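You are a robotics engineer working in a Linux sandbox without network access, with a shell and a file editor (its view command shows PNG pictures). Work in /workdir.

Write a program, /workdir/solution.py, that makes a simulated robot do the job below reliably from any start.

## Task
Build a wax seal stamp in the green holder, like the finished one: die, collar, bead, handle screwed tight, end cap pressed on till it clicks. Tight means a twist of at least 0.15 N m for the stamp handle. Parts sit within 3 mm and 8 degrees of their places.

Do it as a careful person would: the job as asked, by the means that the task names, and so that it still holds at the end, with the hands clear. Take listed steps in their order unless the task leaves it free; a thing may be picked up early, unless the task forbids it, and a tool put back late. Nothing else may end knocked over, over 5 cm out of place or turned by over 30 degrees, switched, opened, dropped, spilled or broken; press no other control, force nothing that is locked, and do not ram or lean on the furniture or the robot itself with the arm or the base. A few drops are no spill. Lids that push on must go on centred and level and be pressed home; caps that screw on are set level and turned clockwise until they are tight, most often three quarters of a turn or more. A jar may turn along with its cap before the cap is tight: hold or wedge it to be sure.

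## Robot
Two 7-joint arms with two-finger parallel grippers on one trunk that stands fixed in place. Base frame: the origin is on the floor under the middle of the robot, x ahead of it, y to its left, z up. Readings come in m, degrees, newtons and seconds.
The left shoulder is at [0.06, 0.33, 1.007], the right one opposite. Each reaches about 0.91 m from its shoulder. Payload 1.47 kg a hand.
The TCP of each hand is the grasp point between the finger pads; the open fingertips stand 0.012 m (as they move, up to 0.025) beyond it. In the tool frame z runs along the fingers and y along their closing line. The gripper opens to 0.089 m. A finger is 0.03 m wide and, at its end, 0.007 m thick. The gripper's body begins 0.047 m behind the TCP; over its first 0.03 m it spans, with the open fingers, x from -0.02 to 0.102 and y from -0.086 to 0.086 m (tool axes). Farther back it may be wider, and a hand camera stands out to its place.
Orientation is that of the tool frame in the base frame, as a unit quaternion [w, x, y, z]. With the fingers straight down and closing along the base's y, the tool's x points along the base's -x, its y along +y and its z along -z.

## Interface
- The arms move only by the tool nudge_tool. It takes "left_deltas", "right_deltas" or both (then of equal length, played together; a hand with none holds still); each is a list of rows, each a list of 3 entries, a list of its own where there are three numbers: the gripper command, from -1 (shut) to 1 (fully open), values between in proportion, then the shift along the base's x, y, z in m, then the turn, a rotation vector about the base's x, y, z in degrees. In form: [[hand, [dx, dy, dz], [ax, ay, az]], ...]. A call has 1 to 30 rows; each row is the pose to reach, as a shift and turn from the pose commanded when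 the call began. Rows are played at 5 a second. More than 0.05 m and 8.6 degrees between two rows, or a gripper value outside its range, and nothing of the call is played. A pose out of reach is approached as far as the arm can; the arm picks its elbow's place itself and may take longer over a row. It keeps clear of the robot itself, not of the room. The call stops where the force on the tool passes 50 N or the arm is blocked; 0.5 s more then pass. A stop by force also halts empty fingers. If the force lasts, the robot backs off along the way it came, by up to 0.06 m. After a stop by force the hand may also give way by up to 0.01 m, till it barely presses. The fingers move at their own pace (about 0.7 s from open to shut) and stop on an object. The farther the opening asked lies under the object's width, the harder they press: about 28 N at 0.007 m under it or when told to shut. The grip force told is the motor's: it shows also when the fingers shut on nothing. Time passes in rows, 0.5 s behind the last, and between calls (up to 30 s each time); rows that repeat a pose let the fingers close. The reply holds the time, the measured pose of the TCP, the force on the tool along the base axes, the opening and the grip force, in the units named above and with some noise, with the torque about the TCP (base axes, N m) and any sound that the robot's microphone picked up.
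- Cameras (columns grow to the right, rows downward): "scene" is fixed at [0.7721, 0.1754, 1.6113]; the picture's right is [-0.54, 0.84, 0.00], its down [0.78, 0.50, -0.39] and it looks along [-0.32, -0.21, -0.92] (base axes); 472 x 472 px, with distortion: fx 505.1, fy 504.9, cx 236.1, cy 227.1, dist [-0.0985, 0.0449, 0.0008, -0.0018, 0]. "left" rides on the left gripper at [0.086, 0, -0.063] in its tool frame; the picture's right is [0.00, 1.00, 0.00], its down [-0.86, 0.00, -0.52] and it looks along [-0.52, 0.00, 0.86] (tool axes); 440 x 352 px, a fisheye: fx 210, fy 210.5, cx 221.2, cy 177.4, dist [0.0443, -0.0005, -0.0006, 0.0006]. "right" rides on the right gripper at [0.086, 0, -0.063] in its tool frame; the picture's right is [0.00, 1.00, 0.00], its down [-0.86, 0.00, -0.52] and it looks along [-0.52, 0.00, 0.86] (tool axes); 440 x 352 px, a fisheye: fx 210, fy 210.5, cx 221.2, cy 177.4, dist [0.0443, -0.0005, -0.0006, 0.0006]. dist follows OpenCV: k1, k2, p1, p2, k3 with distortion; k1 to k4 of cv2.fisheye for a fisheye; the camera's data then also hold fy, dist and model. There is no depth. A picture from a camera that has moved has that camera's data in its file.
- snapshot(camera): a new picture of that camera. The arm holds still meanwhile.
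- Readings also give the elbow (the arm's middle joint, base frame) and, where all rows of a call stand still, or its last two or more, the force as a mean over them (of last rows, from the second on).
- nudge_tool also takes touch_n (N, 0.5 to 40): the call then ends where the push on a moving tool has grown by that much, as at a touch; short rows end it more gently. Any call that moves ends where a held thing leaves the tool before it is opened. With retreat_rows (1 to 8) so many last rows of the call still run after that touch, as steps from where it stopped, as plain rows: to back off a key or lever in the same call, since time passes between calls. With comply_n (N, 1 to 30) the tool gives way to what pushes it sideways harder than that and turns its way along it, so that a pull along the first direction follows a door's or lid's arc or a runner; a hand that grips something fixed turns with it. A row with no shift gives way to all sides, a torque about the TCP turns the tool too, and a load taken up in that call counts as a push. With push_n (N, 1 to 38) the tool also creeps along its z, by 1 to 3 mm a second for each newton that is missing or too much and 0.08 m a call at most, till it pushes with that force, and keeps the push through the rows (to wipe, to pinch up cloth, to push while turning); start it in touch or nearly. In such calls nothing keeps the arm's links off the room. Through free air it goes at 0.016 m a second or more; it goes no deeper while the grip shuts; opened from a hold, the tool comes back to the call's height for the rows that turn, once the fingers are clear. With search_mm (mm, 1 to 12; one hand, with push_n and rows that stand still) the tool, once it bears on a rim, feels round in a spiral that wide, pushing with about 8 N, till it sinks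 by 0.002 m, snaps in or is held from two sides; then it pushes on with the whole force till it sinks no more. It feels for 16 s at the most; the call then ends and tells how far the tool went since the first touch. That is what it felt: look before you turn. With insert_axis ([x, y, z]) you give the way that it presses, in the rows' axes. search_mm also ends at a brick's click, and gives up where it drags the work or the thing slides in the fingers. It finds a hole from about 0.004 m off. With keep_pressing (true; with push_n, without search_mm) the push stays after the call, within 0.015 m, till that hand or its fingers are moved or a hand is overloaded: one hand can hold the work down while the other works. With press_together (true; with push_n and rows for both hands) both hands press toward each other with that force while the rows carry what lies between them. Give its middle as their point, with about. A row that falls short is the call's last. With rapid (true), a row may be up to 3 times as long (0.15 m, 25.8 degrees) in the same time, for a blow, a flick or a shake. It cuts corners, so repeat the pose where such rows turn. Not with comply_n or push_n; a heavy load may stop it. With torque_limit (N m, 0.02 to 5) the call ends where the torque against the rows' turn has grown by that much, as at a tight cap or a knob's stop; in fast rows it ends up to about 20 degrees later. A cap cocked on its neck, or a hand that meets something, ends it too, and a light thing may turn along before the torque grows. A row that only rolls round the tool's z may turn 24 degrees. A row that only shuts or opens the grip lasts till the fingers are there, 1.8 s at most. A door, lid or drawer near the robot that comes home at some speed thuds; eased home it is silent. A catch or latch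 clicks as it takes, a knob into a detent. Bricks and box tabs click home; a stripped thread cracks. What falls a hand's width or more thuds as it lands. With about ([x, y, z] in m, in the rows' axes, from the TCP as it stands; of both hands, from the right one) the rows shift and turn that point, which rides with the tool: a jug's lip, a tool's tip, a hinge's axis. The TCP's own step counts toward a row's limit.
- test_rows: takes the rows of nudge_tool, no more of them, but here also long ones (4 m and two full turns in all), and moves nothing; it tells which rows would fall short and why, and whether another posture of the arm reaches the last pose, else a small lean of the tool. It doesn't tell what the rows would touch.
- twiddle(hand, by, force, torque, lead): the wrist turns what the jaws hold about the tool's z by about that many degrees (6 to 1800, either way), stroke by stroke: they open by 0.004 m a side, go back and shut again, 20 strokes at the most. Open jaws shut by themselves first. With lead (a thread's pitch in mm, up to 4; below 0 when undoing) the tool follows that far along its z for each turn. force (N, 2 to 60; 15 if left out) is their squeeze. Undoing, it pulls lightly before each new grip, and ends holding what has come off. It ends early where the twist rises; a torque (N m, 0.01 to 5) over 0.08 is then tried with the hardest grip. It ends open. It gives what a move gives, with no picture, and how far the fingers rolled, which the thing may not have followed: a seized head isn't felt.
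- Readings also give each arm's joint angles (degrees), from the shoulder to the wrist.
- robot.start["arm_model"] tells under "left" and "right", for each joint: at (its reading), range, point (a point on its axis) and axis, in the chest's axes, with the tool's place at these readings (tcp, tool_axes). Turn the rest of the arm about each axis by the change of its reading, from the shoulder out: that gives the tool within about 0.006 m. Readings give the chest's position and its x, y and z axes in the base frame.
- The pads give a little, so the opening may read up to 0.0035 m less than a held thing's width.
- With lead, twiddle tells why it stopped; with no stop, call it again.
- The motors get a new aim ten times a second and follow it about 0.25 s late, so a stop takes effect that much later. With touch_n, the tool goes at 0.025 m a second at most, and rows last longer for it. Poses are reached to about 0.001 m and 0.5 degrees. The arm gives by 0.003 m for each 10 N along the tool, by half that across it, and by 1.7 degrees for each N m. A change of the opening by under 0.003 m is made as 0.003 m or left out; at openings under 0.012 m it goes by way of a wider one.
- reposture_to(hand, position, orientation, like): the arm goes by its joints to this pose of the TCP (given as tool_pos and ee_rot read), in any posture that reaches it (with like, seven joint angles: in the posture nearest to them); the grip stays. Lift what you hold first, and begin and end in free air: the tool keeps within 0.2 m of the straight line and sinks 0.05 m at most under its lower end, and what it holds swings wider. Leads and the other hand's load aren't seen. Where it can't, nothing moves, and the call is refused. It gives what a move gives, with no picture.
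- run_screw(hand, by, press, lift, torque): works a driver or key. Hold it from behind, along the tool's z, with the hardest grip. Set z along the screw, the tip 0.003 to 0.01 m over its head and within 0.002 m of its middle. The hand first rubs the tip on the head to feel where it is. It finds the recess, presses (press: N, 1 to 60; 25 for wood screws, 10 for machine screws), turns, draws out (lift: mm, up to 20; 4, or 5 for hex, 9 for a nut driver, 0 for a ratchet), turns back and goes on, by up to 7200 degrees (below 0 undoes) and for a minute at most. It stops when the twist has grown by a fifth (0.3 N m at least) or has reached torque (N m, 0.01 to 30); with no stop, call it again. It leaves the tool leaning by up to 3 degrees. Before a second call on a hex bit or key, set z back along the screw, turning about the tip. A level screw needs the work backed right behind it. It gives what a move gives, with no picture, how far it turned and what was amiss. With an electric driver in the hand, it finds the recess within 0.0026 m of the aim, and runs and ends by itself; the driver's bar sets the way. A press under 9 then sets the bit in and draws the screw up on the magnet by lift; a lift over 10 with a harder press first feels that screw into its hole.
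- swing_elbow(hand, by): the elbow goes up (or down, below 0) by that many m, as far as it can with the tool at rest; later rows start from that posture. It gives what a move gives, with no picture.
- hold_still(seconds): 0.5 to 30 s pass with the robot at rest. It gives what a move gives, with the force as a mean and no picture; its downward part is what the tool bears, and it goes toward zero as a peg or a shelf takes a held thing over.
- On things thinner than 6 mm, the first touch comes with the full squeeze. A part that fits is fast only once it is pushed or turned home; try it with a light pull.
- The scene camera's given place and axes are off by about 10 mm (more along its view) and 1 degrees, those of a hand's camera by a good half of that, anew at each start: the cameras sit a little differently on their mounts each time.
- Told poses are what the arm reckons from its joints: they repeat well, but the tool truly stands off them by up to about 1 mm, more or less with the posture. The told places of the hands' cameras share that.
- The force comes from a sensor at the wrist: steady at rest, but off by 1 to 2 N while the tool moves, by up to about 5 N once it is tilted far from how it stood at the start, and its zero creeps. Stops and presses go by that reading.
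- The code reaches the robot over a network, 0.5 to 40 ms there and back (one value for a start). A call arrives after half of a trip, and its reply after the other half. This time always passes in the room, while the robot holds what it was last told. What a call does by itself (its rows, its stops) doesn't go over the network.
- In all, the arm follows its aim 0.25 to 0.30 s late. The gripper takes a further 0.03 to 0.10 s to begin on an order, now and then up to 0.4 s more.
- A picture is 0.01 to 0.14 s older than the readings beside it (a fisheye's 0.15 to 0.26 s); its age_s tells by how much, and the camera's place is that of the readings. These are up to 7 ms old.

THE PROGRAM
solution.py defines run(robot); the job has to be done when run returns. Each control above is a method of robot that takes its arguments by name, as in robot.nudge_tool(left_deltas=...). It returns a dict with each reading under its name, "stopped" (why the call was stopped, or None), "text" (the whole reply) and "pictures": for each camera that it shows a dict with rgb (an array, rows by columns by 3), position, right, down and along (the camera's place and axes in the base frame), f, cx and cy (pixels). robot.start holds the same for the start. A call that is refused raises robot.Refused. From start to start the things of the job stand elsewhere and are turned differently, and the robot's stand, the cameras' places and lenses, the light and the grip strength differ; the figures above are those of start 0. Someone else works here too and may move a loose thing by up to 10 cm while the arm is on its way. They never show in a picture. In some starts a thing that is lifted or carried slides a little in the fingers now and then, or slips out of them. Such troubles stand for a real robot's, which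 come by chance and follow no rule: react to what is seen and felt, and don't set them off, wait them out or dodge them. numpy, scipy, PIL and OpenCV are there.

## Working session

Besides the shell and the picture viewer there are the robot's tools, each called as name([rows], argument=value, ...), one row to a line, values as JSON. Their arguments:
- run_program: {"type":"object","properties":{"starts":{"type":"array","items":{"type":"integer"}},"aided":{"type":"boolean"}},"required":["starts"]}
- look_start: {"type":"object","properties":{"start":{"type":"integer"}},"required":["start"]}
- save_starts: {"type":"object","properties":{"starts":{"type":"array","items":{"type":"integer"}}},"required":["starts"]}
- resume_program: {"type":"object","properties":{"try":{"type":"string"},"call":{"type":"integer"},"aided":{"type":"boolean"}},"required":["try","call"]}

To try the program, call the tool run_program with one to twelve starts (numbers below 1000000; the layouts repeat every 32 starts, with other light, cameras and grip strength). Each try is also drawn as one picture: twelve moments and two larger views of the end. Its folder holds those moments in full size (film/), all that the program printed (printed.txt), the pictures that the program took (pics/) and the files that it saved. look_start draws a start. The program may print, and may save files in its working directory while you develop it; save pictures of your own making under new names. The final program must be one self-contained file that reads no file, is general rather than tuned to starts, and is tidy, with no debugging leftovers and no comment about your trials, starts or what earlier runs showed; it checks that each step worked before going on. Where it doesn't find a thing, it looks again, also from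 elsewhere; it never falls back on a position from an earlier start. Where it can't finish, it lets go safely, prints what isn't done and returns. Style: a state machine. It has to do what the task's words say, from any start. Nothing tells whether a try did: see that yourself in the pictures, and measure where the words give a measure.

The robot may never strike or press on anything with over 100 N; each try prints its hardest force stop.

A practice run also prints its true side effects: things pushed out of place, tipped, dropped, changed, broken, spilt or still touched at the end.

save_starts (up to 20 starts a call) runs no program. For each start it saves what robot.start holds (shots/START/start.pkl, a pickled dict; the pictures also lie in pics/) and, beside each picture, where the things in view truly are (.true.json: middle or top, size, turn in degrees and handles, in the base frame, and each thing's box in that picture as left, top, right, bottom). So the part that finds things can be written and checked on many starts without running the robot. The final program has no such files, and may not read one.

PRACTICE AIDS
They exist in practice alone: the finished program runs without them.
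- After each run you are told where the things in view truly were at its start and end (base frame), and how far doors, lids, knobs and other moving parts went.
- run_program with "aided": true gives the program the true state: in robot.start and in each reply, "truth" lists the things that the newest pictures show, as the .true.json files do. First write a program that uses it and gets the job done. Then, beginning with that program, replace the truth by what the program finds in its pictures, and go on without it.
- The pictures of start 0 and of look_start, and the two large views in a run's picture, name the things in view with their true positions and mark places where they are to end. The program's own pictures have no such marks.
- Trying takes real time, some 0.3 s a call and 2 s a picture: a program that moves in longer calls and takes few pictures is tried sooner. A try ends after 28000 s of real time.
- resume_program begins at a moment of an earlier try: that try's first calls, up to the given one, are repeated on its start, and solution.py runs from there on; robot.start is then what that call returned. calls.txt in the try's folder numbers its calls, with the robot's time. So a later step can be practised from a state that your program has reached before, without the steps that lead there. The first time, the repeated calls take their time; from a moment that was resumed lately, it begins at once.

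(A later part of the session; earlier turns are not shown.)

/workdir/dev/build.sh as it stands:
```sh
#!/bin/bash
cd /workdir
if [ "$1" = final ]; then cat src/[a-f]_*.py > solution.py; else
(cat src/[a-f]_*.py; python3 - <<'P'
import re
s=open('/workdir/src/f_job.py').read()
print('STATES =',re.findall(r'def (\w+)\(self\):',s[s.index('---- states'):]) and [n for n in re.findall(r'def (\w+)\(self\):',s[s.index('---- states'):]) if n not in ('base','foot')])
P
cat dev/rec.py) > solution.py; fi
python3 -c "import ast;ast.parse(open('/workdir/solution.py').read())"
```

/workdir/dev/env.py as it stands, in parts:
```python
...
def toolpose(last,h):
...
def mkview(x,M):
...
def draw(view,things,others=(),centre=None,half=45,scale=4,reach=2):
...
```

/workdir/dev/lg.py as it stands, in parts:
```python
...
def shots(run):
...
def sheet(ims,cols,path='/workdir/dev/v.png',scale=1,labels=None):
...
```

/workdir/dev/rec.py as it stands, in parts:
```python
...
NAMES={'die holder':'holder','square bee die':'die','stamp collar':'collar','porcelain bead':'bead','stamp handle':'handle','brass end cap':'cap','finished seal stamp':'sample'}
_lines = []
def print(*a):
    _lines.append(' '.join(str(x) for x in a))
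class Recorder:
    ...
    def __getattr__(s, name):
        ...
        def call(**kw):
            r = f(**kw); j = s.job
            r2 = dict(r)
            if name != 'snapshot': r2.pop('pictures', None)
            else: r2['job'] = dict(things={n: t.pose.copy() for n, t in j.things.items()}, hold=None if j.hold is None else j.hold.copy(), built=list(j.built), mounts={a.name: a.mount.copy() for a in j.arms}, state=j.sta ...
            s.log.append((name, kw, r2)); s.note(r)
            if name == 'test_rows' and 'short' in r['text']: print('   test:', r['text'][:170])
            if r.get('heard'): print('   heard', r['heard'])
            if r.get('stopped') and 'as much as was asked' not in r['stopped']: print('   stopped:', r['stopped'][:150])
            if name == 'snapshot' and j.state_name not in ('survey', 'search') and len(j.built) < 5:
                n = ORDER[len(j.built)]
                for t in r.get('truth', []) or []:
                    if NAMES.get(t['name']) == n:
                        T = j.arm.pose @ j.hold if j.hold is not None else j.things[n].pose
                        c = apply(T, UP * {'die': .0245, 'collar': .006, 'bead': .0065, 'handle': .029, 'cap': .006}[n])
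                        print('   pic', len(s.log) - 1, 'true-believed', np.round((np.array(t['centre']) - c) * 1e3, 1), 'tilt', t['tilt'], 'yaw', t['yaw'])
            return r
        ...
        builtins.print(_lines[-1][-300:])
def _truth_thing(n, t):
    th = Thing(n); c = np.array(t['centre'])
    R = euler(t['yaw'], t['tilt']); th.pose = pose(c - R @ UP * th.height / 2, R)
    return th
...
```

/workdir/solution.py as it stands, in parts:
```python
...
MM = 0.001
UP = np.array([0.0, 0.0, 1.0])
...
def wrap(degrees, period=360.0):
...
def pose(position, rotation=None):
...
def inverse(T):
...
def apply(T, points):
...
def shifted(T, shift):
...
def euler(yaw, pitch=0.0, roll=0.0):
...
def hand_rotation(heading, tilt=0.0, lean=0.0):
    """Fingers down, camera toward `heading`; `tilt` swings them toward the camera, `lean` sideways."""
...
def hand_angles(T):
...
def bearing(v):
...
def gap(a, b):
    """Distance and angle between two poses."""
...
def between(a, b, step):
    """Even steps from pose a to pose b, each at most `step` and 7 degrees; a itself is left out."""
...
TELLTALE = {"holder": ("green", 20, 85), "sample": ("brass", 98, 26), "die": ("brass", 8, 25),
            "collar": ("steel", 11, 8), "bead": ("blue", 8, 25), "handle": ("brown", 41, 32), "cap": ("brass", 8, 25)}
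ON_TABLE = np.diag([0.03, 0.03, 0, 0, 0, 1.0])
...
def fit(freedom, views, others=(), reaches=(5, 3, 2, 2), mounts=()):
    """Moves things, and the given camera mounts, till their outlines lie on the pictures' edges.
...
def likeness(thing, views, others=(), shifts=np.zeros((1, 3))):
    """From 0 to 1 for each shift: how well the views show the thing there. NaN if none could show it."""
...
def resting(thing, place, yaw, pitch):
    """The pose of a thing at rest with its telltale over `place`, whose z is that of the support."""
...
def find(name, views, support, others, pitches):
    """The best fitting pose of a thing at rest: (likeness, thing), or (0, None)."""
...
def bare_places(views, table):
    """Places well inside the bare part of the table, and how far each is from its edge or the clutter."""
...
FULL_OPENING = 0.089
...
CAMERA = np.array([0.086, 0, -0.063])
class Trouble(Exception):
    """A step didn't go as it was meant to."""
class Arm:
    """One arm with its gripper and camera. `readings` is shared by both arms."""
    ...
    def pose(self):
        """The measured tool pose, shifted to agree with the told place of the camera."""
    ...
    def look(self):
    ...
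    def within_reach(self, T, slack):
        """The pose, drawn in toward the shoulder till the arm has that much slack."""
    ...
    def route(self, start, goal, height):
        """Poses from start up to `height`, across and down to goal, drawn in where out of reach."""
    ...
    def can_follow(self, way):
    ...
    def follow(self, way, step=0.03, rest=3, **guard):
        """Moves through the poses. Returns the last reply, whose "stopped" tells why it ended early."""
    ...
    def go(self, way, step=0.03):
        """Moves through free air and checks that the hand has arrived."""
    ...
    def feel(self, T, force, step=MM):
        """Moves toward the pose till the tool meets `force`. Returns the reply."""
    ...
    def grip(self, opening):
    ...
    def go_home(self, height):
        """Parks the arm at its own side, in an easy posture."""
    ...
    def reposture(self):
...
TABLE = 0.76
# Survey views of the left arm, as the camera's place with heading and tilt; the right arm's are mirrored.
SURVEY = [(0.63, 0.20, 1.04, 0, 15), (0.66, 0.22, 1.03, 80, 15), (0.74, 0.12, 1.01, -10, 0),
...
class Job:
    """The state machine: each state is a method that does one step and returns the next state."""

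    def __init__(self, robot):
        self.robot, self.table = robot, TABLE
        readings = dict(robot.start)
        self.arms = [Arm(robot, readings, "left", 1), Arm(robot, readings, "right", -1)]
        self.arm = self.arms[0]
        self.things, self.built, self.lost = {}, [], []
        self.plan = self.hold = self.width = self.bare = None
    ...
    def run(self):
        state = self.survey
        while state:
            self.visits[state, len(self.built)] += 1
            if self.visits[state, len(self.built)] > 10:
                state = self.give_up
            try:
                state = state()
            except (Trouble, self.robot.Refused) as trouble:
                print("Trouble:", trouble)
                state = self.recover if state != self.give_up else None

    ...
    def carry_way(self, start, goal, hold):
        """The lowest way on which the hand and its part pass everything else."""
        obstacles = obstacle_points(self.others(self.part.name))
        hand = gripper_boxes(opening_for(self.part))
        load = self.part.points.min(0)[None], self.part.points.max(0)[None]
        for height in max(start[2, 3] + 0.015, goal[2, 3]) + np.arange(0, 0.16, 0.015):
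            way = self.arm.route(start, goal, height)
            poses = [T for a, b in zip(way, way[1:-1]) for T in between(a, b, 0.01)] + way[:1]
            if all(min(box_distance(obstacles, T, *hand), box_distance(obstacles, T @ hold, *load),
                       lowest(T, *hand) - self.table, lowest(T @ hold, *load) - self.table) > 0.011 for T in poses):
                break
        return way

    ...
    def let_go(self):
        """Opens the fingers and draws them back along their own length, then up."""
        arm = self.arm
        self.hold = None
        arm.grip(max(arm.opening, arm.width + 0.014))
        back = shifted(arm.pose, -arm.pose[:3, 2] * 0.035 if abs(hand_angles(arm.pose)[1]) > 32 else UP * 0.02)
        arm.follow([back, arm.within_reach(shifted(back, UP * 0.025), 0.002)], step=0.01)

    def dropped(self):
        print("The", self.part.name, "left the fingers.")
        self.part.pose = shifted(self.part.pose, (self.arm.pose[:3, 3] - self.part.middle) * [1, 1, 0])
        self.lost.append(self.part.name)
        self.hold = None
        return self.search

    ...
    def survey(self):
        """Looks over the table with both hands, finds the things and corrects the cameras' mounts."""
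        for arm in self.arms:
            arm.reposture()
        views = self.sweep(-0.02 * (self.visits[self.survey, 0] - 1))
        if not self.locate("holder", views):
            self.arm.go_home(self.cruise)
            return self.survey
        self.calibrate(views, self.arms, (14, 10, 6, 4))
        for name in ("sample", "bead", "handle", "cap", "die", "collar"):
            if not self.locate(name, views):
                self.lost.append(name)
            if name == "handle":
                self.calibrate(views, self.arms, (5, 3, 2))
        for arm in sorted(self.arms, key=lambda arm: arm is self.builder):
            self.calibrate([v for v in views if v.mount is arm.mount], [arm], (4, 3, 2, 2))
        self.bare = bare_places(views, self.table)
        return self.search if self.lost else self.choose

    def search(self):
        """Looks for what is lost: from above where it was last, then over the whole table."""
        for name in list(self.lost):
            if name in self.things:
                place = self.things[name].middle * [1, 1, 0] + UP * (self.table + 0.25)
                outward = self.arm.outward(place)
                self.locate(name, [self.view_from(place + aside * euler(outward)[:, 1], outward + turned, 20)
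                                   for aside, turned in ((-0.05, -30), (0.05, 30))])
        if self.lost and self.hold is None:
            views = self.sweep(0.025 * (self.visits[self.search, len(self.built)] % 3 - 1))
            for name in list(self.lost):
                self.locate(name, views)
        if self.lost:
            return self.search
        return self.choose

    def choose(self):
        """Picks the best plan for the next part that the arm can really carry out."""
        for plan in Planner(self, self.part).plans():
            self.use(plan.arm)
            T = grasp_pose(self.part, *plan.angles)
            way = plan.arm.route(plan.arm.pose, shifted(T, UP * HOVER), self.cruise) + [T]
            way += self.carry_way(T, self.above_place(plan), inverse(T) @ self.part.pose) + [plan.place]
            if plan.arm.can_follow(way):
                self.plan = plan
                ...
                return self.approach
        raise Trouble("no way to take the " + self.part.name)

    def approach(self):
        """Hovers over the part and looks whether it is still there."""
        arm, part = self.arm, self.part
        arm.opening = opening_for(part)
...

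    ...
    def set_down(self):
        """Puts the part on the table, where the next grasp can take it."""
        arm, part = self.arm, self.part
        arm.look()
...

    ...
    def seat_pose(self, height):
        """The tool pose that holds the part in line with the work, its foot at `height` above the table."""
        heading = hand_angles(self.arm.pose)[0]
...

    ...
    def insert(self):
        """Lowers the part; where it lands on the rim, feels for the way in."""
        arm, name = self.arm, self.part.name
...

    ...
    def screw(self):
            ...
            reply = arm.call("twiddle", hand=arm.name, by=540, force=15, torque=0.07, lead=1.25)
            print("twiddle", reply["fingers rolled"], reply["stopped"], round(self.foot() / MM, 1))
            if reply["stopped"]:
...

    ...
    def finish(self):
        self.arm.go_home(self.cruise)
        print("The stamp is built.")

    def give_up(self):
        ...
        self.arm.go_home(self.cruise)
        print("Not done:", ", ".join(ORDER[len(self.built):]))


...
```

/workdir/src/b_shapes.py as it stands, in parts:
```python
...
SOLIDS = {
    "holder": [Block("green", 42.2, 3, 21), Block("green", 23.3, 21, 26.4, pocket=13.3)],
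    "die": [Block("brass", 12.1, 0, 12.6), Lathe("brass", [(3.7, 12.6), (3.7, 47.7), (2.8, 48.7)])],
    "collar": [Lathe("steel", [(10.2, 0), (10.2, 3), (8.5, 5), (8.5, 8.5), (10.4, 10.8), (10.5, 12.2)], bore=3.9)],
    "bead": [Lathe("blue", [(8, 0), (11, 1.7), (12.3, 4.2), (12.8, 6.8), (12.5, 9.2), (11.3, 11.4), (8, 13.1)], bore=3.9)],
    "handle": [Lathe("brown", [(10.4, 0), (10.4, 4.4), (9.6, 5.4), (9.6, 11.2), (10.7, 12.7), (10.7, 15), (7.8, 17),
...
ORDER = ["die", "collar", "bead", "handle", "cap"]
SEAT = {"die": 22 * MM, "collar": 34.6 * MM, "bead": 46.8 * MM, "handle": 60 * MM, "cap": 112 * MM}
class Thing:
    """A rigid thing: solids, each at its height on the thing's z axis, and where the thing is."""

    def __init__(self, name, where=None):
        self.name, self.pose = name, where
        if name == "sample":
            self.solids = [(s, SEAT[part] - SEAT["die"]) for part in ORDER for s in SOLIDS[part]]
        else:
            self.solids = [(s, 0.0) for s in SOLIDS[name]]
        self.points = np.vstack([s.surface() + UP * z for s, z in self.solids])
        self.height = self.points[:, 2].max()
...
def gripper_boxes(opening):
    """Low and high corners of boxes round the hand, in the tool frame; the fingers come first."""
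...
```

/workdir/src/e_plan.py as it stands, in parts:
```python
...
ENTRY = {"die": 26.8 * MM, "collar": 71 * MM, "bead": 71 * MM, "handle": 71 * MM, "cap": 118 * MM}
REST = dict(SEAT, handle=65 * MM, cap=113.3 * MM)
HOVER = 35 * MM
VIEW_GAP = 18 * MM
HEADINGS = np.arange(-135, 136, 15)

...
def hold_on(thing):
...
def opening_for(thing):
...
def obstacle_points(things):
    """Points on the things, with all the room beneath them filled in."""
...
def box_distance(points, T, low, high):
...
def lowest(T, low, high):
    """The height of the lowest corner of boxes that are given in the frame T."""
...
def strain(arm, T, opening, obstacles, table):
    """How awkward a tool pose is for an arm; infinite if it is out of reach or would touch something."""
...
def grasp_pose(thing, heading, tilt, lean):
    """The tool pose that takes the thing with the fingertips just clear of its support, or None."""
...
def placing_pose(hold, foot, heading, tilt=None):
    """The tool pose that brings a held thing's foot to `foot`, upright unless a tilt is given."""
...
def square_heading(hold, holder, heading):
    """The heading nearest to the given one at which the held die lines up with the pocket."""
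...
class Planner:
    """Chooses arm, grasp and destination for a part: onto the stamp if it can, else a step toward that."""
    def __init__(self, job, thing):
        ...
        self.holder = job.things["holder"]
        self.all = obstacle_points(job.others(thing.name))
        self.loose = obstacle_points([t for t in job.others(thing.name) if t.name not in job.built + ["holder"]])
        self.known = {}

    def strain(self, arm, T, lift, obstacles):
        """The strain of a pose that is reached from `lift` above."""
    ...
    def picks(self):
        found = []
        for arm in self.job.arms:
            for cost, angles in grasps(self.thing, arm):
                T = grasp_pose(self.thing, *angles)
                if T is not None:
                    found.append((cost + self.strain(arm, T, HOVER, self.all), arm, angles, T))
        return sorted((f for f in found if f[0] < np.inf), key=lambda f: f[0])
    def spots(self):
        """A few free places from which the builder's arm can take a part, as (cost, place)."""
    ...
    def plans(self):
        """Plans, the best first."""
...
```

View /workdir/dev/v.png

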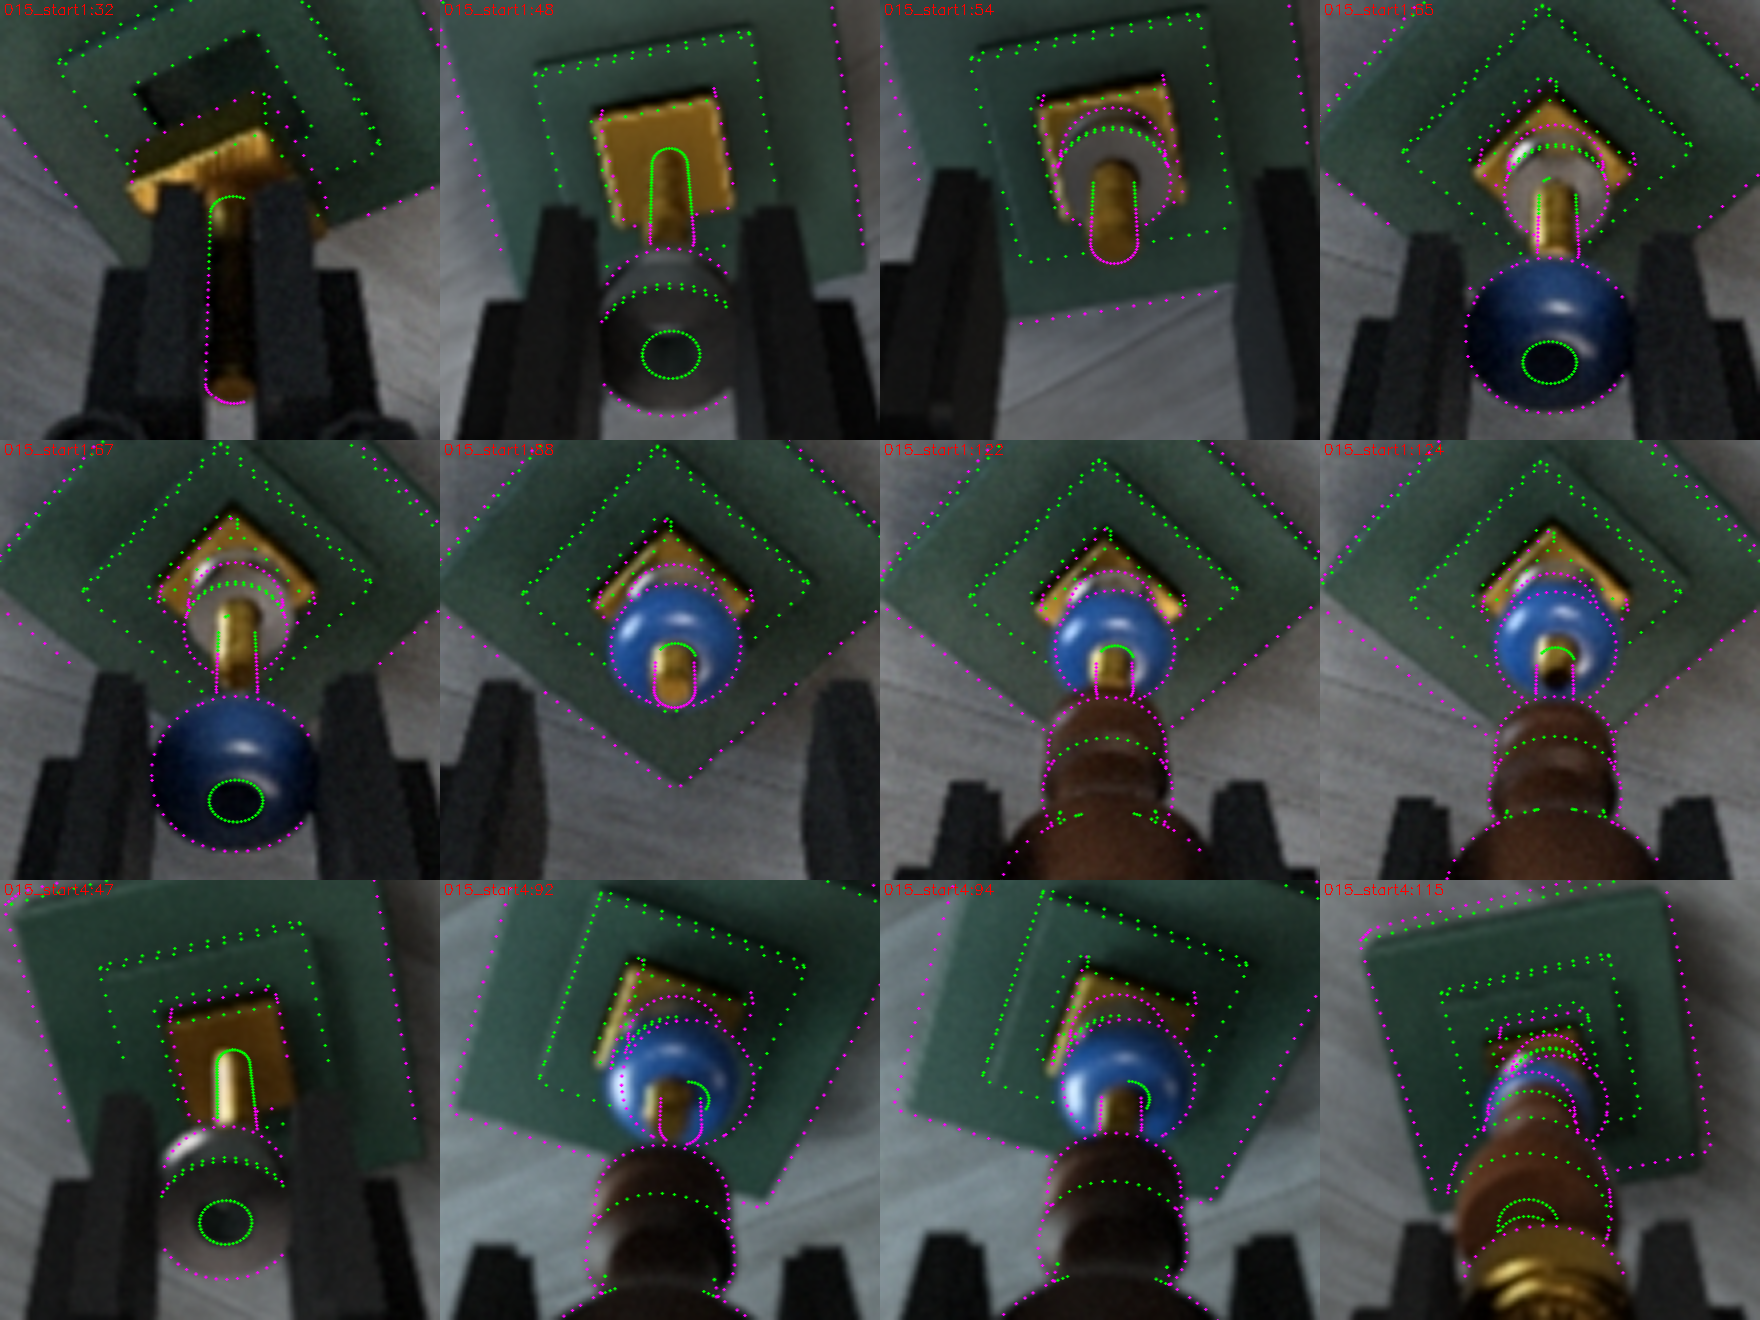

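```bash
cd /workdir; python3 - <<'E'
p='src/b_shapes.py'; s=open(p).read()
s=s.replace('''    """A rigid thing: solids, each at its height on the thing's z axis, and where the thing is."""

    def __init__(self, name, where=None):
        self.name, self.pose = name, where
        if name == "sample":
            self.solids = [(s, SEAT[part] - SEAT["die"]) for part in ORDER for s in SOLIDS[part]]
        else:
            self.solids = [(s, 0.0) for s in SOLIDS[name]]
''','''    """A rigid thing and where it is: a single part, or a stamp that is stacked from `parts`."""

    def __init__(self, name, where=None, parts=ORDER):
        self.name, self.pose = name, where
        if name in SOLIDS:
            self.solids = [(s, 0.0) for s in SOLIDS[name]]
        else:
            self.solids = [(s, SEAT[part] - SEAT["die"]) for part in parts for s in SOLIDS[part]]
''')
open(p,'w').write(s)

p='src/e_plan.py'; s=open(p).read()
s=s.replace('''VIEW_GAP = 18 * MM
''','''VIEW_GAP, VIEW_BACK = 18 * MM, 10 * MM
''')
s=s.replace('''        self.all = obstacle_points(job.others(thing.name))
        self.loose = obstacle_points([t for t in job.others(thing.name) if t.name not in job.built + ["holder"]])
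''','''        self.all = obstacle_points(job.others(thing.name))
        self.loose = obstacle_points([t for t in job.others(thing.name) if t.name not in ("holder", "stamp")])
''')
s=s.replace('''        found = []
        for arm in self.job.arms:
''','''        found, underside = [], apply(self.thing.pose, self.thing.points)[:, 2].min()
        around = self.all[self.all[:, 2] > underside + MM]
        for arm in self.job.arms:
''').replace("self.strain(arm, T, HOVER, self.all), arm, angles, T))","self.strain(arm, T, HOVER, around), arm, angles, T))")
open(p,'w').write(s)
E
cat > src/f_job.py <<'E'

# ---------------------------------------------------------------- the job

TABLE = 0.76
# Survey views of the left arm, as the camera's place with heading and tilt; the right arm's are mirrored.
SURVEY = [(0.63, 0.20, 1.04, 0, 15), (0.66, 0.22, 1.03, 80, 15), (0.74, 0.12, 1.01, -10, 0),
          (0.63, 0.02, 1.04, -80, 15), (0.56, 0.08, 1.05, -20, 40)]
PITCHES = {"holder": (0,), "sample": (0,), "bead": (0,), "handle": (82, 0), "cap": (0,), "die": (0, 90), "collar": (0,)}
FOUND = 0.35
THREAD_PITCH, THREAD_TURN, TIGHT = 1.25, 1400, 0.25


def freedom(shift, yaw=0.0, rise=0.0):
    return np.diag([shift, shift, rise, 0, 0, np.radians(yaw)])


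class Job:
    """The state machine: each state is a method that does one step and returns the next state."""

    def __init__(self, robot):
        self.robot, self.table = robot, TABLE
        readings = dict(robot.start)
        self.arms = [Arm(robot, readings, "left", 1), Arm(robot, readings, "right", -1)]
        self.arm = self.arms[0]
        self.things, self.built, self.lost = {}, [], []
        self.plan = self.hold = self.width = self.taken = self.bare = None
        self.visits = Counter()

    def run(self):
        state = self.survey
        while state:
            self.visits[state, len(self.built)] += 1
            if self.visits[state, len(self.built)] > 12:
                state = self.give_up
            try:
                state = state()
            except (Trouble, self.robot.Refused) as trouble:
                print("Trouble:", trouble)
                state = self.recover if state != self.give_up else None

    # ------------------------------------------------------------ helpers

    @property
    def part(self):
        return self.things[ORDER[len(self.built)]]

    @property
    def builder(self):
        return min(self.arms, key=lambda arm: np.linalg.norm(arm.shoulder - self.things["holder"].middle))

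    @property
    def cruise(self):
        return self.table + 0.175

    @property
    def foot(self):
        """The height of the held part's foot above the table."""
        return (self.arm.pose @ self.hold)[2, 3] - self.table

    def others(self, name):
        return [t for t in self.things.values() if t.name != name and t.name not in self.lost]

    def use(self, arm):
        if arm is not self.arm:
            self.arm.go_home(self.cruise)
        self.arm = arm

    def view_from(self, place, heading, tilt):
        R = hand_rotation(heading, tilt)
        T = self.arm.within_reach(pose(place - R @ CAMERA, R), 0.01)
        self.arm.opening = FULL_OPENING
        self.arm.follow(self.arm.route(self.arm.commanded, T, self.cruise))
        return self.arm.look()

    def sweep(self, shift=0.0):
        views = []
        for arm in sorted(self.arms, key=lambda arm: arm is not self.arm):
            self.use(arm)
            views += [self.view_from(np.array([x + shift, y * arm.side, z]), heading * arm.side, tilt)
                      for x, y, z, heading, tilt in SURVEY]
        return views

    def locate(self, name, views):
        score, thing = find(name, views, self.table, self.others(name), PITCHES[name])
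        print("find", name, round(score, 2))
        if score > FOUND:
            self.things[name] = thing
            self.lost = [n for n in self.lost if n != name]
            if name == "holder":
                self.restack()
        return score > FOUND

    def restack(self):
        """Makes the stamp of the parts built so far, in the middle of the holder."""
        if self.built:
            self.things["stamp"] = Thing("stamp", shifted(self.things["holder"].pose, UP * SEAT["die"]), self.built)

    def calibrate(self, views, arms, reaches):
        things = list(self.things.values())
        fit({t: ON_TABLE for t in things if t.name != "sample"}, views, things, reaches, [a.mount for a in arms])

    def see_hold(self, view, shift, rise):
        """Measures how the part sits in the fingers."""
        part = self.part
        part.pose = before = view.tool @ self.hold
        fit({part: freedom(shift, 3, rise)}, [view], (), (6, 4, 3, 2, 2))
        print("   hold", np.round((part.pose - before)[:3, 3] @ euler(hand_angles(view.tool)[0]) / MM, 2), np.round(gap(part.pose, before)[1], 1),
              np.round(likeness(part, [view]), 2))
        self.hold = inverse(view.tool) @ part.pose

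    def see_work(self, view):
        """Measures where the holder and the stamp in it stand; tells whether they are there at all."""
        holder, things = self.things["holder"], self.others("")
        before = holder.pose
        fit({holder: freedom(0.01, 10)}, [view], things, (9, 6, 4, 3, 2))
        score = likeness(holder, [view], things)[0]
        print("   holder", np.round((holder.pose - before)[:2, 3] / MM, 2), np.round(score, 2), end=" ")
        if not score > 0.6:
            holder.pose = before
            return False
        if self.built:
            self.restack()
            stamp, things = self.things["stamp"], self.others("")
            fit({stamp: freedom(MM, 2)}, [view], things, (4, 3, 2, 2))
            print("stamp", np.round((stamp.pose - holder.pose)[:2, 3] / MM, 2), np.round(likeness(stamp, [view], things), 2))
        return True

    def carry_way(self, start, goal, hold):
        """The lowest way on which the hand and its part pass everything else."""
        obstacles = obstacle_points(self.others(self.part.name))
        hand = gripper_boxes(opening_for(self.part))
        load = self.part.points.min(0)[None], self.part.points.max(0)[None]
        for height in max(start[2, 3] + 0.015, goal[2, 3]) + np.arange(0, 0.16, 0.015):
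            way = self.arm.route(start, goal, height)
            poses = [T for a, b in zip(way, way[1:-1]) for T in between(a, b, 0.01)] + way[:1]
            if all(min(box_distance(obstacles, T, *hand), box_distance(obstacles, T @ hold, *load),
                       lowest(T, *hand) - self.table, lowest(T @ hold, *load) - self.table) > 0.011 for T in poses):
                break
        return way

    def above_place(self, plan):
        """Where a carry ends: over the table, or where the camera sees past the part onto the work."""
        if plan.aim != "mount":
            return shifted(plan.place, UP * 0.015)
        name = self.part.name
        back = euler(hand_angles(plan.place)[0])[:, 0] * -VIEW_BACK
        return shifted(plan.place, back + UP * (ENTRY[name] + VIEW_GAP - REST[name]))

    def seat_pose(self, height):
        """The tool pose that holds the part in line with the work, its foot at `height` above the table."""
        heading, holder = hand_angles(self.arm.commanded)[0], self.things["holder"]
        if self.part.name == "die":
            heading = square_heading(self.hold, holder, heading)
        axis = self.things.get("stamp", holder).pose[:3, 3] * [1, 1, 0]
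        return placing_pose(self.hold, axis + UP * (self.table + height), heading)

    def holding(self):
        return self.hold is not None and abs(self.arm.width - self.width) < 3.5 * MM

    def let_go(self):
        """Opens the fingers and draws them back along their own length, then up."""
        arm = self.arm
        self.hold = None
        arm.grip(max(arm.opening, arm.width + 0.014))
        T = arm.commanded
        back = shifted(T, -T[:3, 2] * 0.035 if abs(hand_angles(T)[1]) > 32 else UP * 0.02)
        arm.follow([back, arm.within_reach(shifted(back, UP * 0.025), 0.002)], step=0.01)

    def missing(self, name):
        if name not in self.lost:
            self.lost.append(name)
        return self.search if self.hold is None else self.put_back

    def dropped(self):
        print("The", self.part.name, "left the fingers.")
        self.part.pose = shifted(self.part.pose, (self.arm.pose[:3, 3] - self.part.middle) * [1, 1, 0])
        self.hold = None
        return self.missing(self.part.name)

    # ------------------------------------------------------------ states

    def survey(self):
        """Looks over the table with both hands, finds the things and corrects the cameras' mounts."""
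        for arm in self.arms:
            arm.reposture()
        views = self.sweep(-0.02 * (self.visits[self.survey, 0] - 1))
        if not self.locate("holder", views):
            self.arm.go_home(self.cruise)
            return self.survey
        self.calibrate(views, self.arms, (14, 10, 6, 4))
        for name in ("sample", "bead", "handle", "cap", "die", "collar"):
            if not self.locate(name, views):
                self.lost.append(name)
            if name == "handle":
                self.calibrate(views, self.arms, (5, 3, 2))
        for arm in sorted(self.arms, key=lambda arm: arm is self.builder):
            self.calibrate([v for v in views if v.mount is arm.mount], [arm], (4, 3, 2, 2))
        self.bare = bare_places(views, self.table)
        return self.search if self.lost else self.choose

    def search(self):
        """Looks for what is lost: from above where it was last, then over the whole table."""
        for name in list(self.lost):
            if name in self.things:
                place = self.things[name].middle * [1, 1, 0] + UP * (self.table + 0.25)
                outward = self.arm.outward(place)
                self.locate(name, [self.view_from(place + aside * euler(outward)[:, 1], outward + turned, 20)
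                                   for aside, turned in ((-0.05, -30), (0.05, 30))])
        if self.lost:
            views = self.sweep(0.025 * (self.visits[self.search, len(self.built)] % 3 - 1))
            for name in list(self.lost):
                self.locate(name, views)
        return self.search if self.lost else self.choose

    def choose(self):
        """Picks the best plan for the next part that the arm can really carry out."""
        for plan in Planner(self, self.part).plans():
            self.use(plan.arm)
            T = grasp_pose(self.part, *plan.angles)
            way = plan.arm.route(plan.arm.commanded, shifted(T, UP * HOVER), self.cruise) + [T]
            way += self.carry_way(T, self.above_place(plan), inverse(T) @ self.part.pose) + [plan.place]
            if plan.arm.can_follow(way):
                self.plan = plan
                print(self.part.name, plan.arm.name, plan.aim, np.round(plan.angles), hand_angles(plan.place).round())
                return self.approach
        raise Trouble("no way to take the " + self.part.name)

    def approach(self):
        """Hovers over the part and looks whether it is still there."""
        arm, part = self.arm, self.part
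        arm.opening = opening_for(part)
        arm.go(arm.route(arm.commanded, shifted(grasp_pose(part, *self.plan.angles), UP * HOVER), self.cruise))
        view, before = arm.look(), part.pose
        fit({part: freedom(0.01, 20)}, [view], self.others(part.name), (7, 5, 3, 2, 2))
        score = likeness(part, [view], self.others(part.name))[0]
        print("   near", round(score, 2), np.round((part.pose - before)[:2, 3] / MM, 1))
        if not score > FOUND:
            part.pose = before
            return self.missing(part.name)
        distance, angle = gap(part.pose, before)
        if distance > 5 * MM or (angle > 6 and (part.square or not part.upright)):
            return self.choose
        if not part.upright:
            turned = wrap(bearing(part.pose[:3, 2]) - bearing(before[:3, 2]))
            self.plan = self.plan._replace(angles=np.add(self.plan.angles, [turned, 0, 0]))
        return self.grasp

    def grasp(self):
        """Takes the part, and checks by the opening that it is between the fingers."""
        arm, part = self.arm, self.part
        T = grasp_pose(part, *self.plan.angles)
        height, self.width, _ = hold_on(part)
        arm.go([shifted(T, UP * (HOVER - 5 * MM))])
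        for force in (4, 6):
            arm.feel(T, force, step=4 * MM)
            if gap(arm.pose, T)[0] < 1.5 * MM:
                arm.grip(self.width - 0.009)
                hold = inverse(arm.pose) @ part.pose
                self.hold, self.taken = shifted(hold, -apply(hold, UP * height) * [0, 1, 0]), T
                break
        if not self.holding():
            self.let_go()
            return self.missing(part.name)
        if part.upright:
            self.see_hold(arm.look(), 3 * MM, 0)
        return self.carry

    def carry(self):
        """Takes the part to just above its place."""
        arm = self.arm
        reply = arm.follow(self.carry_way(arm.commanded, self.above_place(self.plan), self.hold), step=0.02)
        if not self.holding():
            return self.dropped()
        if reply["stopped"]:
            raise Trouble(reply["stopped"])
        return self.align if self.plan.aim == "mount" else self.set_down

    def set_down(self):
        """Puts the part on the table, where the next grasp can take it."""
        arm, part = self.arm, self.part
        arm.feel(shifted(self.plan.place, -UP * 0.006), 2)
        part.pose = arm.pose @ self.hold
        standing = self.plan.aim == "stand" or part.upright
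        part.pose = resting(part, apply(part.pose, UP * TELLTALE[part.name][1] * MM) * [1, 1, 0] + UP * self.table,
                            bearing(part.pose[:3, 0 if standing else 2]),
                            0 if standing else np.degrees(np.arccos(part.pose[2, 2])))
        self.let_go()
        return self.search if self.lost else self.choose

    def put_back(self):
        """Returns the held part to where it was taken."""
        self.plan = self.plan._replace(place=self.taken, aim="lay")
        return self.carry

    def align(self):
        """Sees the held part and the work in one picture, so that the camera's errors cancel."""
        view = self.arm.look()
        self.see_hold(view, 0.2 * MM, 2 * MM)
        if not self.see_work(view):
            return self.missing("holder")
        self.plan = self.plan._replace(place=self.seat_pose(REST[self.part.name]))
        distance, angle = gap(self.arm.pose, self.above_place(self.plan))
        if distance > 4 * MM or angle > 4:
            self.arm.go([self.above_place(self.plan)])
            return self.align
        return self.insert

    def insert(self):
        """Lowers the part; where it lands on the rim, feels for the way in."""
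        arm, name = self.arm, self.part.name
        entry, rest = self.seat_pose(ENTRY[name]), self.seat_pose(REST[name])
        arm.go([shifted(entry, UP * 0.01)])
        arm.feel(shifted(rest, -UP * 4 * MM), 8, step=1.5 * MM)
        print("   first", np.round((arm.pose - entry)[:2, 3] / MM, 2), "entry", round((self.foot - ENTRY[name]) / MM, 1), "rest", round((self.foot - REST[name]) / MM, 1))
        if self.holding() and self.foot > REST[name] + 1.5 * MM:
            reply = arm.follow([arm.commanded], rest=2, push_n=8, search_mm=3, insert_axis=[0, 0, -1])
            print("   search", np.round((arm.pose - entry)[:2, 3] / MM, 2), "rest", round((self.foot - REST[name]) / MM, 1), reply[arm.name + "_force"], reply["stopped"])
            arm.follow([shifted(arm.pose, -np.array(reply[arm.name + "_force"]) * -GIVE)], rest=1)
            print("   eased", np.round((arm.pose - entry)[:2, 3] / MM, 2), "rest", round((self.foot - REST[name]) / MM, 1), arm.readings[arm.name + "_force"])
        if not self.holding():
            return self.dropped()
        if self.foot > (REST[name] + ENTRY[name]) / 2:
            arm.follow([shifted(arm.commanded, UP * 0.012), self.above_place(self.plan)], step=0.01)
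            return self.align
        return {"handle": self.screw, "cap": self.press}.get(name, self.release)

    def screw(self):
        """Runs the handle down its thread, then tightens it."""
        arm = self.arm
        for _ in range(5):
            reply = arm.call("twiddle", hand=arm.name, by=540, force=15, torque=0.07, lead=THREAD_PITCH)
            print("   twiddle", reply["fingers rolled"], round(self.foot / MM, 1))
            if reply["stopped"]:
                break
        reply = arm.call("twiddle", hand=arm.name, by=25, force=15, torque=TIGHT, lead=THREAD_PITCH)
        print("   tighten", reply["fingers rolled"], reply["stopped"], round(self.foot / MM, 1))
        arm.opening = arm.width
        return self.release

    def press(self):
        """Presses the cap till it clicks."""
        arm = self.arm
        for force in (14, 22, 30):
            reply = arm.feel(shifted(arm.commanded, -UP * (force * 0.35 + 3) * MM), force)
            print("   press", reply.get("heard"), round(self.foot / MM, 1), reply[arm.name + "_force"])
            if reply.get("heard"):
                break
        arm.follow([self.seat_pose(SEAT["cap"])], step=MM)
        return self.release

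    def release(self):
        """Lets go of the mounted part and looks at the work."""
        name = self.part.name
        self.let_go()
        self.built.append(name)
        del self.things[name]
        self.restack()
        self.see_work(self.arm.look())
        return self.finish if self.built == ORDER else self.choose

    def recover(self):
        """After a move that failed: puts back what is held, parks the arm and looks again."""
        if self.holding() and self.plan.place is not self.taken:
            return self.put_back
        self.let_go()
        self.arm.go_home(self.cruise)
        return self.missing(self.part.name)

    def finish(self):
        self.arm.go_home(self.cruise)
        print("The stamp is built.")

    def give_up(self):
        self.let_go()
        self.arm.go_home(self.cruise)
        print("Not done:", ", ".join(ORDER[len(self.built):]))


GIVE = np.array([0.15, 0.15, 0.3]) * MM


def run(robot):
    Job(robot).run()
E
python3 - <<'E'
p='/workdir/dev/rec.py'; s=open(p).read()
s=s[:s.index('def _truth_thing')]
s=s.replace('''def print(*a):
    _lines.append(' '.join(str(x) for x in a))''','''_open = [False]
def print(*a, end='\\n'):
    t = ' '.join(str(x) for x in a)
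    if _open[0] and not t.startswith('['): _lines[-1] += ' ' + t
    else: _lines.append(t)
    _open[0] = end != '\\n\'''')
s=s.replace("if NAMES.get(t['name']) == n:","if NAMES.get(t['name']) == n and n in j.things and j.state_name != 'release':")
s=s.replace("if r.get('stopped') and 'as much as was asked' not in r['stopped']:","if r.get('stopped') and 'as much as was asked' not in r['stopped'] and 'torque asked' not in r['stopped'] and 'it sank' not in r['stopped']:")
open(p,'w').write(s)
E
cat > dev/sab.py <<'E'
# dev only: drop parts by opening the fingers, and record how they lie
def _shoot(self, n):
    self.state_name = 'search'
    t = self.robot.truth[n]; place = np.array(t['centre']) * [1, 1, 0] + UP * (self.table + 0.25); out = self.arm.outward(place)
    for aside, turned in ((-0.05, -30), (0.05, 30)): self.view_from(place + aside * euler(out)[:, 1], out + turned, 20)
    t = self.robot.truth[n]; print('   fell', n, t['centre'], t['tilt'], t['yaw'])
    place = np.array(t['centre']) * [1, 1, 0] + UP * (self.table + 0.17); out = self.arm.outward(place)
    for turned in (-50, 0, 50): self.view_from(place + 0.04 * euler(out + turned)[:, 0], out + turned, 10)
def _choose(self):
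    rng = np.random.default_rng(int(self.things['holder'].pose[0, 3] * 1e5))
    for n in ('collar', 'bead', 'cap', 'die'):
        part = self.things[n]; P = Planner(self, part)
        cost, arm, angles, T = P.picks()[0]
        self.use(arm); arm.opening = opening_for(part)
        arm.go(arm.route(arm.commanded, shifted(T, UP * HOVER), self.cruise))
        v = arm.look(); fit({part: freedom(0.01, 20)}, [v], self.others(n), (7, 5, 3, 2, 2))
        if not likeness(part, [v], self.others(n))[0] > FOUND: print('moved', n); continue
        T = grasp_pose(part, *angles); arm.go([shifted(T, UP * 0.03)]); arm.feel(T, 5, step=4 * MM); arm.grip(hold_on(part)[1] - 0.009)
        place = P.spots()[0][1]; tilt = rng.uniform(55, 85) if n != 'cap' else rng.uniform(70, 88)
        G = arm.within_reach(pose(place + UP * rng.uniform(0.06, 0.08), hand_rotation(arm.outward(place) + 20 * arm.side, tilt)), 0.01)
        r = arm.follow(arm.route(arm.commanded, G, self.cruise), step=0.02); arm.grip(0.06); arm.follow([shifted(arm.commanded, UP * 0.08)])
        self.state_name = 'search'; arm.look(); _shoot(self, n)
        part.pose = shifted(part.pose, np.array(self.robot.truth[n]['centre']) - part.middle)
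    self.arm.go_home(self.cruise)
Job.choose = _choose
E
dev/build.sh; cat dev/sab.py >> solution.py
```

```text
(no output)
```

run_program(starts=[5,6,13,9], aided=true)

```text
start 5: the program ran to its end; ended at 253 s after 103 calls; force stops 0; side effects: none; picture: runs/016_start5/film.png
truly, at the start (base frame, m): die holder middle [0.668, -0.024, 0.773], turned 69.0 degrees; square bee die middle [0.647, 0.084, 0.784], turned -77.0 degrees; stamp collar middle [0.611, -0.14, 0.766], turned 47.0 degrees; porcelain bead middle [0.616, 0.153, 0.766], turned -175.0 degrees; stamp handle middle [0.68, -0.13, 0.775], turned -54.0 degrees; brass end cap middle [0.686, 0.134, 0.766], turned -66.0 degrees; finished seal stamp middle [0.69, -0.215, 0.811], turned -100.0 degrees
truly, at the end (base frame, m): die holder middle [0.668, -0.024, 0.773], turned 69.0 degrees; square bee die middle [0.624, -0.138, 0.784], turned -69.0 degrees; stamp collar middle [0.629, -0.349, 0.77], turned 88.0 degrees; porcelain bead middle [0.645, -0.196, 0.766], turned 166.0 degrees; stamp handle middle [0.705, -0.114, 0.775], turned 29.0 degrees; brass end cap middle [0.684, -0.162, 0.773], turned -32.0 degrees; finished seal stamp middle [0.69, -0.215, 0.811], turned -100.0 degrees
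truly, parts that move: top check of the blue pad turns from 0 (shut) to 170 (open) degrees: -0 at the start, -0 to -0 on the way, -0 at the end; top check of the purple pad turns from 0 (shut) to 170 (open) degrees: -0 at the start, -0 to -0 on the way, -0 at the end; black album cover turns from 0 (shut) to 178 (open) degrees: -0 at the start, -0 to -0 on the way, -0 at the end
   fell die [0.624, -0.138, 0.784] 0 -69.0

start 6: the program ran to its end; ended at 274 s after 108 calls; force stops 0; side effects: none; picture: runs/016_start6/film.png
truly, at the start (base frame, m): die holder middle [0.626, 0.067, 0.773], turned -92.0 degrees; square bee die middle [0.645, -0.047, 0.784], turned 155.0 degrees; stamp collar middle [0.706, 0.121, 0.766], turned 93.0 degrees; porcelain bead middle [0.745, -0.223, 0.766], turned -170.0 degrees; stamp handle middle [0.611, -0.199, 0.775], turned 169.0 degrees; brass end cap middle [0.723, -0.082, 0.766], turned -34.0 degrees
truly, at the end (base frame, m): die holder middle [0.626, 0.067, 0.773], turned -92.0 degrees; square bee die middle [0.688, 0.364, 0.784], turned 165.0 degrees; stamp collar middle [0.64, 0.219, 0.766], turned 161.0 degrees; porcelain bead middle [0.655, 0.301, 0.766], turned 12.0 degrees; stamp handle middle [0.611, -0.199, 0.775], turned 169.0 degrees; brass end cap middle [0.597, 0.389, 0.773], turned -54.0 degrees; finished seal stamp middle [0.69, -0.315, 0.811], turned -100.0 degrees
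truly, parts that move: red diamond book cover turns from 0 (shut) to 178 (open) degrees: -0 at the start, -0 to -0 on the way, -0 at the end
   fell die [0.688, 0.364, 0.784] 0 165.0

start 13: the program ran to its end; ended at 1186 s after 502 calls; force stops 0; side effects: none; picture: runs/016_start13/film.png
truly, at the start (base frame, m): die holder middle [0.687, 0.004, 0.773], turned 149.0 degrees; square bee die middle [0.527, -0.162, 0.784], turned 65.0 degrees; stamp collar middle [0.589, -0.107, 0.766], turned -141.0 degrees; porcelain bead middle [0.713, 0.138, 0.766], turned -131.0 degrees; stamp handle middle [0.571, 0.012, 0.775], turned -87.0 degrees; brass end cap middle [0.536, 0.138, 0.766], turned 149.0 degrees; finished seal stamp middle [0.64, -0.165, 0.811], turned -100.0 degrees
truly, at the end (base frame, m): die holder middle [0.687, 0.004, 0.773], turned 149.0 degrees; square bee die middle [0.627, 0.239, 0.769], turned -48.0 degrees; stamp collar middle [0.584, 0.19, 0.77], turned 3.0 degrees; porcelain bead middle [0.548, 0.368, 0.773], turned 6.0 degrees; stamp handle middle [0.571, 0.012, 0.775], turned -87.0 degrees; brass end cap middle [0.647, 0.258, 0.766], turned 70.0 degrees; finished seal stamp middle [0.64, -0.165, 0.811], turned -100.0 degrees
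truly, parts that move: top check of the blue pad turns from 0 (shut) to 170 (open) degrees: -0 at the start, -0 to -0 on the way, -0 at the end; top check of the purple pad turns from 0 (shut) to 170 (open) degrees: -0 at the start, -0 to -0 on the way, -0 at the end; black album cover turns from 0 (shut) to 178 (open) degrees: -0 at the start, -0 to -0 on the way, -0 at the end; red diamond book cover turns from 0 (shut) to 178 (open) degrees: -0 at the start, -0 to -0 on the way, -0 at the end
   fell die [0.627, 0.239, 0.769] 104 -48.0

start 9: the program ran to its end; ended at 263 s after 108 calls; force stops 0; side effects: ss cap on the floor; picture: runs/016_start9/film.png
truly, at the start (base frame, m): die holder middle [0.648, -0.117, 0.773], turned 92.0 degrees; square bee die middle [0.572, -0.009, 0.784], turned -53.0 degrees; stamp collar middle [0.574, 0.13, 0.766], turned 20.0 degrees; porcelain bead middle [0.767, -0.135, 0.766], turned 79.0 degrees; stamp handle middle [0.706, 0.075, 0.775], turned -78.0 degrees; brass end cap middle [0.583, -0.245, 0.766], turned -67.0 degrees; finished seal stamp middle [0.69, -0.215, 0.811], turned -100.0 degrees
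truly, at the end (base frame, m): die holder middle [0.648, -0.117, 0.773], turned 92.0 degrees; square bee die middle [0.62, 0.003, 0.784], turned 44.0 degrees; stamp collar middle [0.625, -0.305, 0.766], turned 30.0 degrees; porcelain bead middle [0.653, -0.397, 0.766], turned 72.0 degrees; stamp handle middle [0.706, 0.075, 0.775], turned -78.0 degrees; finished seal stamp middle [0.69, -0.215, 0.811], turned -100.0 degrees
truly, parts that move: top check of the blue pad turns from 0 (shut) to 170 (open) degrees: -0 at the start, -0 to -0 on the way, -0 at the end; top check of the purple pad turns from 0 (shut) to 170 (open) degrees: -0 at the start, -0 to -0 on the way, -0 at the end; black album cover turns from 0 (shut) to 178 (open) degrees: -0 at the start, -0 to -0 on the way, -0 at the end
   fell die [0.62, 0.003, 0.784] 0 44.0
```

```bash
cd /workdir; for s in 5 6 13 9; do echo == $s; grep -v "^\[\|^find\|pic " runs/016_start$s/trace.txt | cut -c1-150; done
```

```text
== 5
   fell collar [0.629, -0.349, 0.77] 90 88.0
   fell bead [0.645, -0.196, 0.766] 0 166.0
   fell cap [0.684, -0.162, 0.773] 90 -32.0
   fell die [0.624, -0.138, 0.784] 0 -69.0
== 6
   fell collar [0.64, 0.219, 0.766] 180 161.0
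   fell bead [0.655, 0.301, 0.766] 180 12.0
   fell cap [0.597, 0.389, 0.773] 90 -54.0
   fell die [0.688, 0.364, 0.784] 0 165.0
== 13
   fell collar [0.613, 0.22, 0.766] 180 -60.0
   fell bead [0.627, 0.333, 0.766] 0 -77.0
   fell cap [0.52, 0.031, 0.773] 90 58.0
Trouble: the left arm fell short
   fell collar [0.571, 0.209, 0.77] 90 34.0
   fell bead [0.621, 0.336, 0.766] 0 -48.0
Trouble: the left arm fell short
   fell collar [0.545, 0.275, 0.77] 90 177.0
   fell bead [0.578, 0.382, 0.766] 180 -133.0
Trouble: the left arm fell short
   fell collar [0.556, 0.258, 0.77] 90 -168.0
   fell bead [0.556, 0.371, 0.766] 0 -44.0
Trouble: the left arm fell short
   fell collar [0.541, 0.256, 0.77] 90 12.0
   fell bead [0.551, 0.369, 0.773] 90 -43.0
Trouble: the left arm fell short
   fell collar [0.545, 0.295, 0.77] 90 162.0
   fell bead [0.549, 0.369, 0.773] 90 13.0
Trouble: the left arm fell short
   fell collar [0.571, 0.262, 0.77] 90 12.0
   fell bead [0.548, 0.368, 0.773] 90 6.0
Trouble: the left arm fell short
   fell collar [0.568, 0.257, 0.77] 90 12.0
moved bead
   fell cap [0.576, 0.155, 0.766] 180 168.0
Trouble: the left arm fell short
   fell collar [0.584, 0.19, 0.77] 90 3.0
moved bead
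   fell cap [0.647, 0.258, 0.766] 0 70.0
   fell die [0.627, 0.239, 0.769] 104 -48.0
== 9
   fell collar [0.625, -0.305, 0.766] 0 30.0
   fell bead [0.653, -0.397, 0.766] 180 72.0
   heard thud, thud
   fell cap [0.459, -0.087, 0.006] 0 -150.0
   fell die [0.62, 0.003, 0.784] 0 44.0
```

```bash
cd /workdir/dev; cat > fell.py <<'E'
from env import *
import re
def cases():
    out=[]
    for run in ('016_start5','016_start6','016_start13','016_start9'):
        log=pickle.load(open(f'/workdir/runs/{run}/log.pkl','rb')); S=shots(run)
        names=[l.split()[1] for l in open(f'/workdir/runs/{run}/trace.txt') if l.startswith('   fell')]
        k=0
        for j in range(len(S)-5):
            # close views: three with tilt 10
            tl=[hand_angles(toolpose(x['last'],x['hand']))[1] for x in S[j:j+5]]
            if np.allclose(tl,[20,20,10,10,10],atol=1.5):
                n=names[k]; k+=1; J=log[S[j]['i']][2]['job']
                out.append(dict(run=run,name=n,views=S[j:j+5],truth=S[j+4]['truth'],mounts=J['mounts'],survey=S[:10]))
        assert k==len(names),(k,len(names))
    return out
if __name__=='__main__':
    C=cases(); pickle.dump(C,open('fell.pkl','wb')); ims=[];L=[]
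    for i,c in enumerate(C):
        t=c['truth'][c['name']]; print(i,c['run'],c['name'],t['tilt'],t['yaw'],end=' | ')
    for i in (0,2,4,5,6,10,11,17,25,26,28,29):
        c=C[i]; t=c['truth'][c['name']]
        for x in c['views'][2:]:
            ims.append(draw(mkview(x,c['mounts']),[],centre=np.array(t['centre']),half=28,scale=3.5 and 3)); L.append('%d %s %d'%(i,c['name'],t['tilt']))
    sheet(ims,9,labels=L)
E
python3 fell.py
```

```text
Traceback (most recent call last):
  File "/workdir/dev/fell.py", line 18, in <module>
    C=cases(); pickle.dump(C,open('fell.pkl','wb')); ims=[];L=[]
  File "/workdir/dev/fell.py", line 15, in cases
    assert k==len(names),(k,len(names))
           ^^^^^^^^^^^^^
AssertionError: (3, 4)
```

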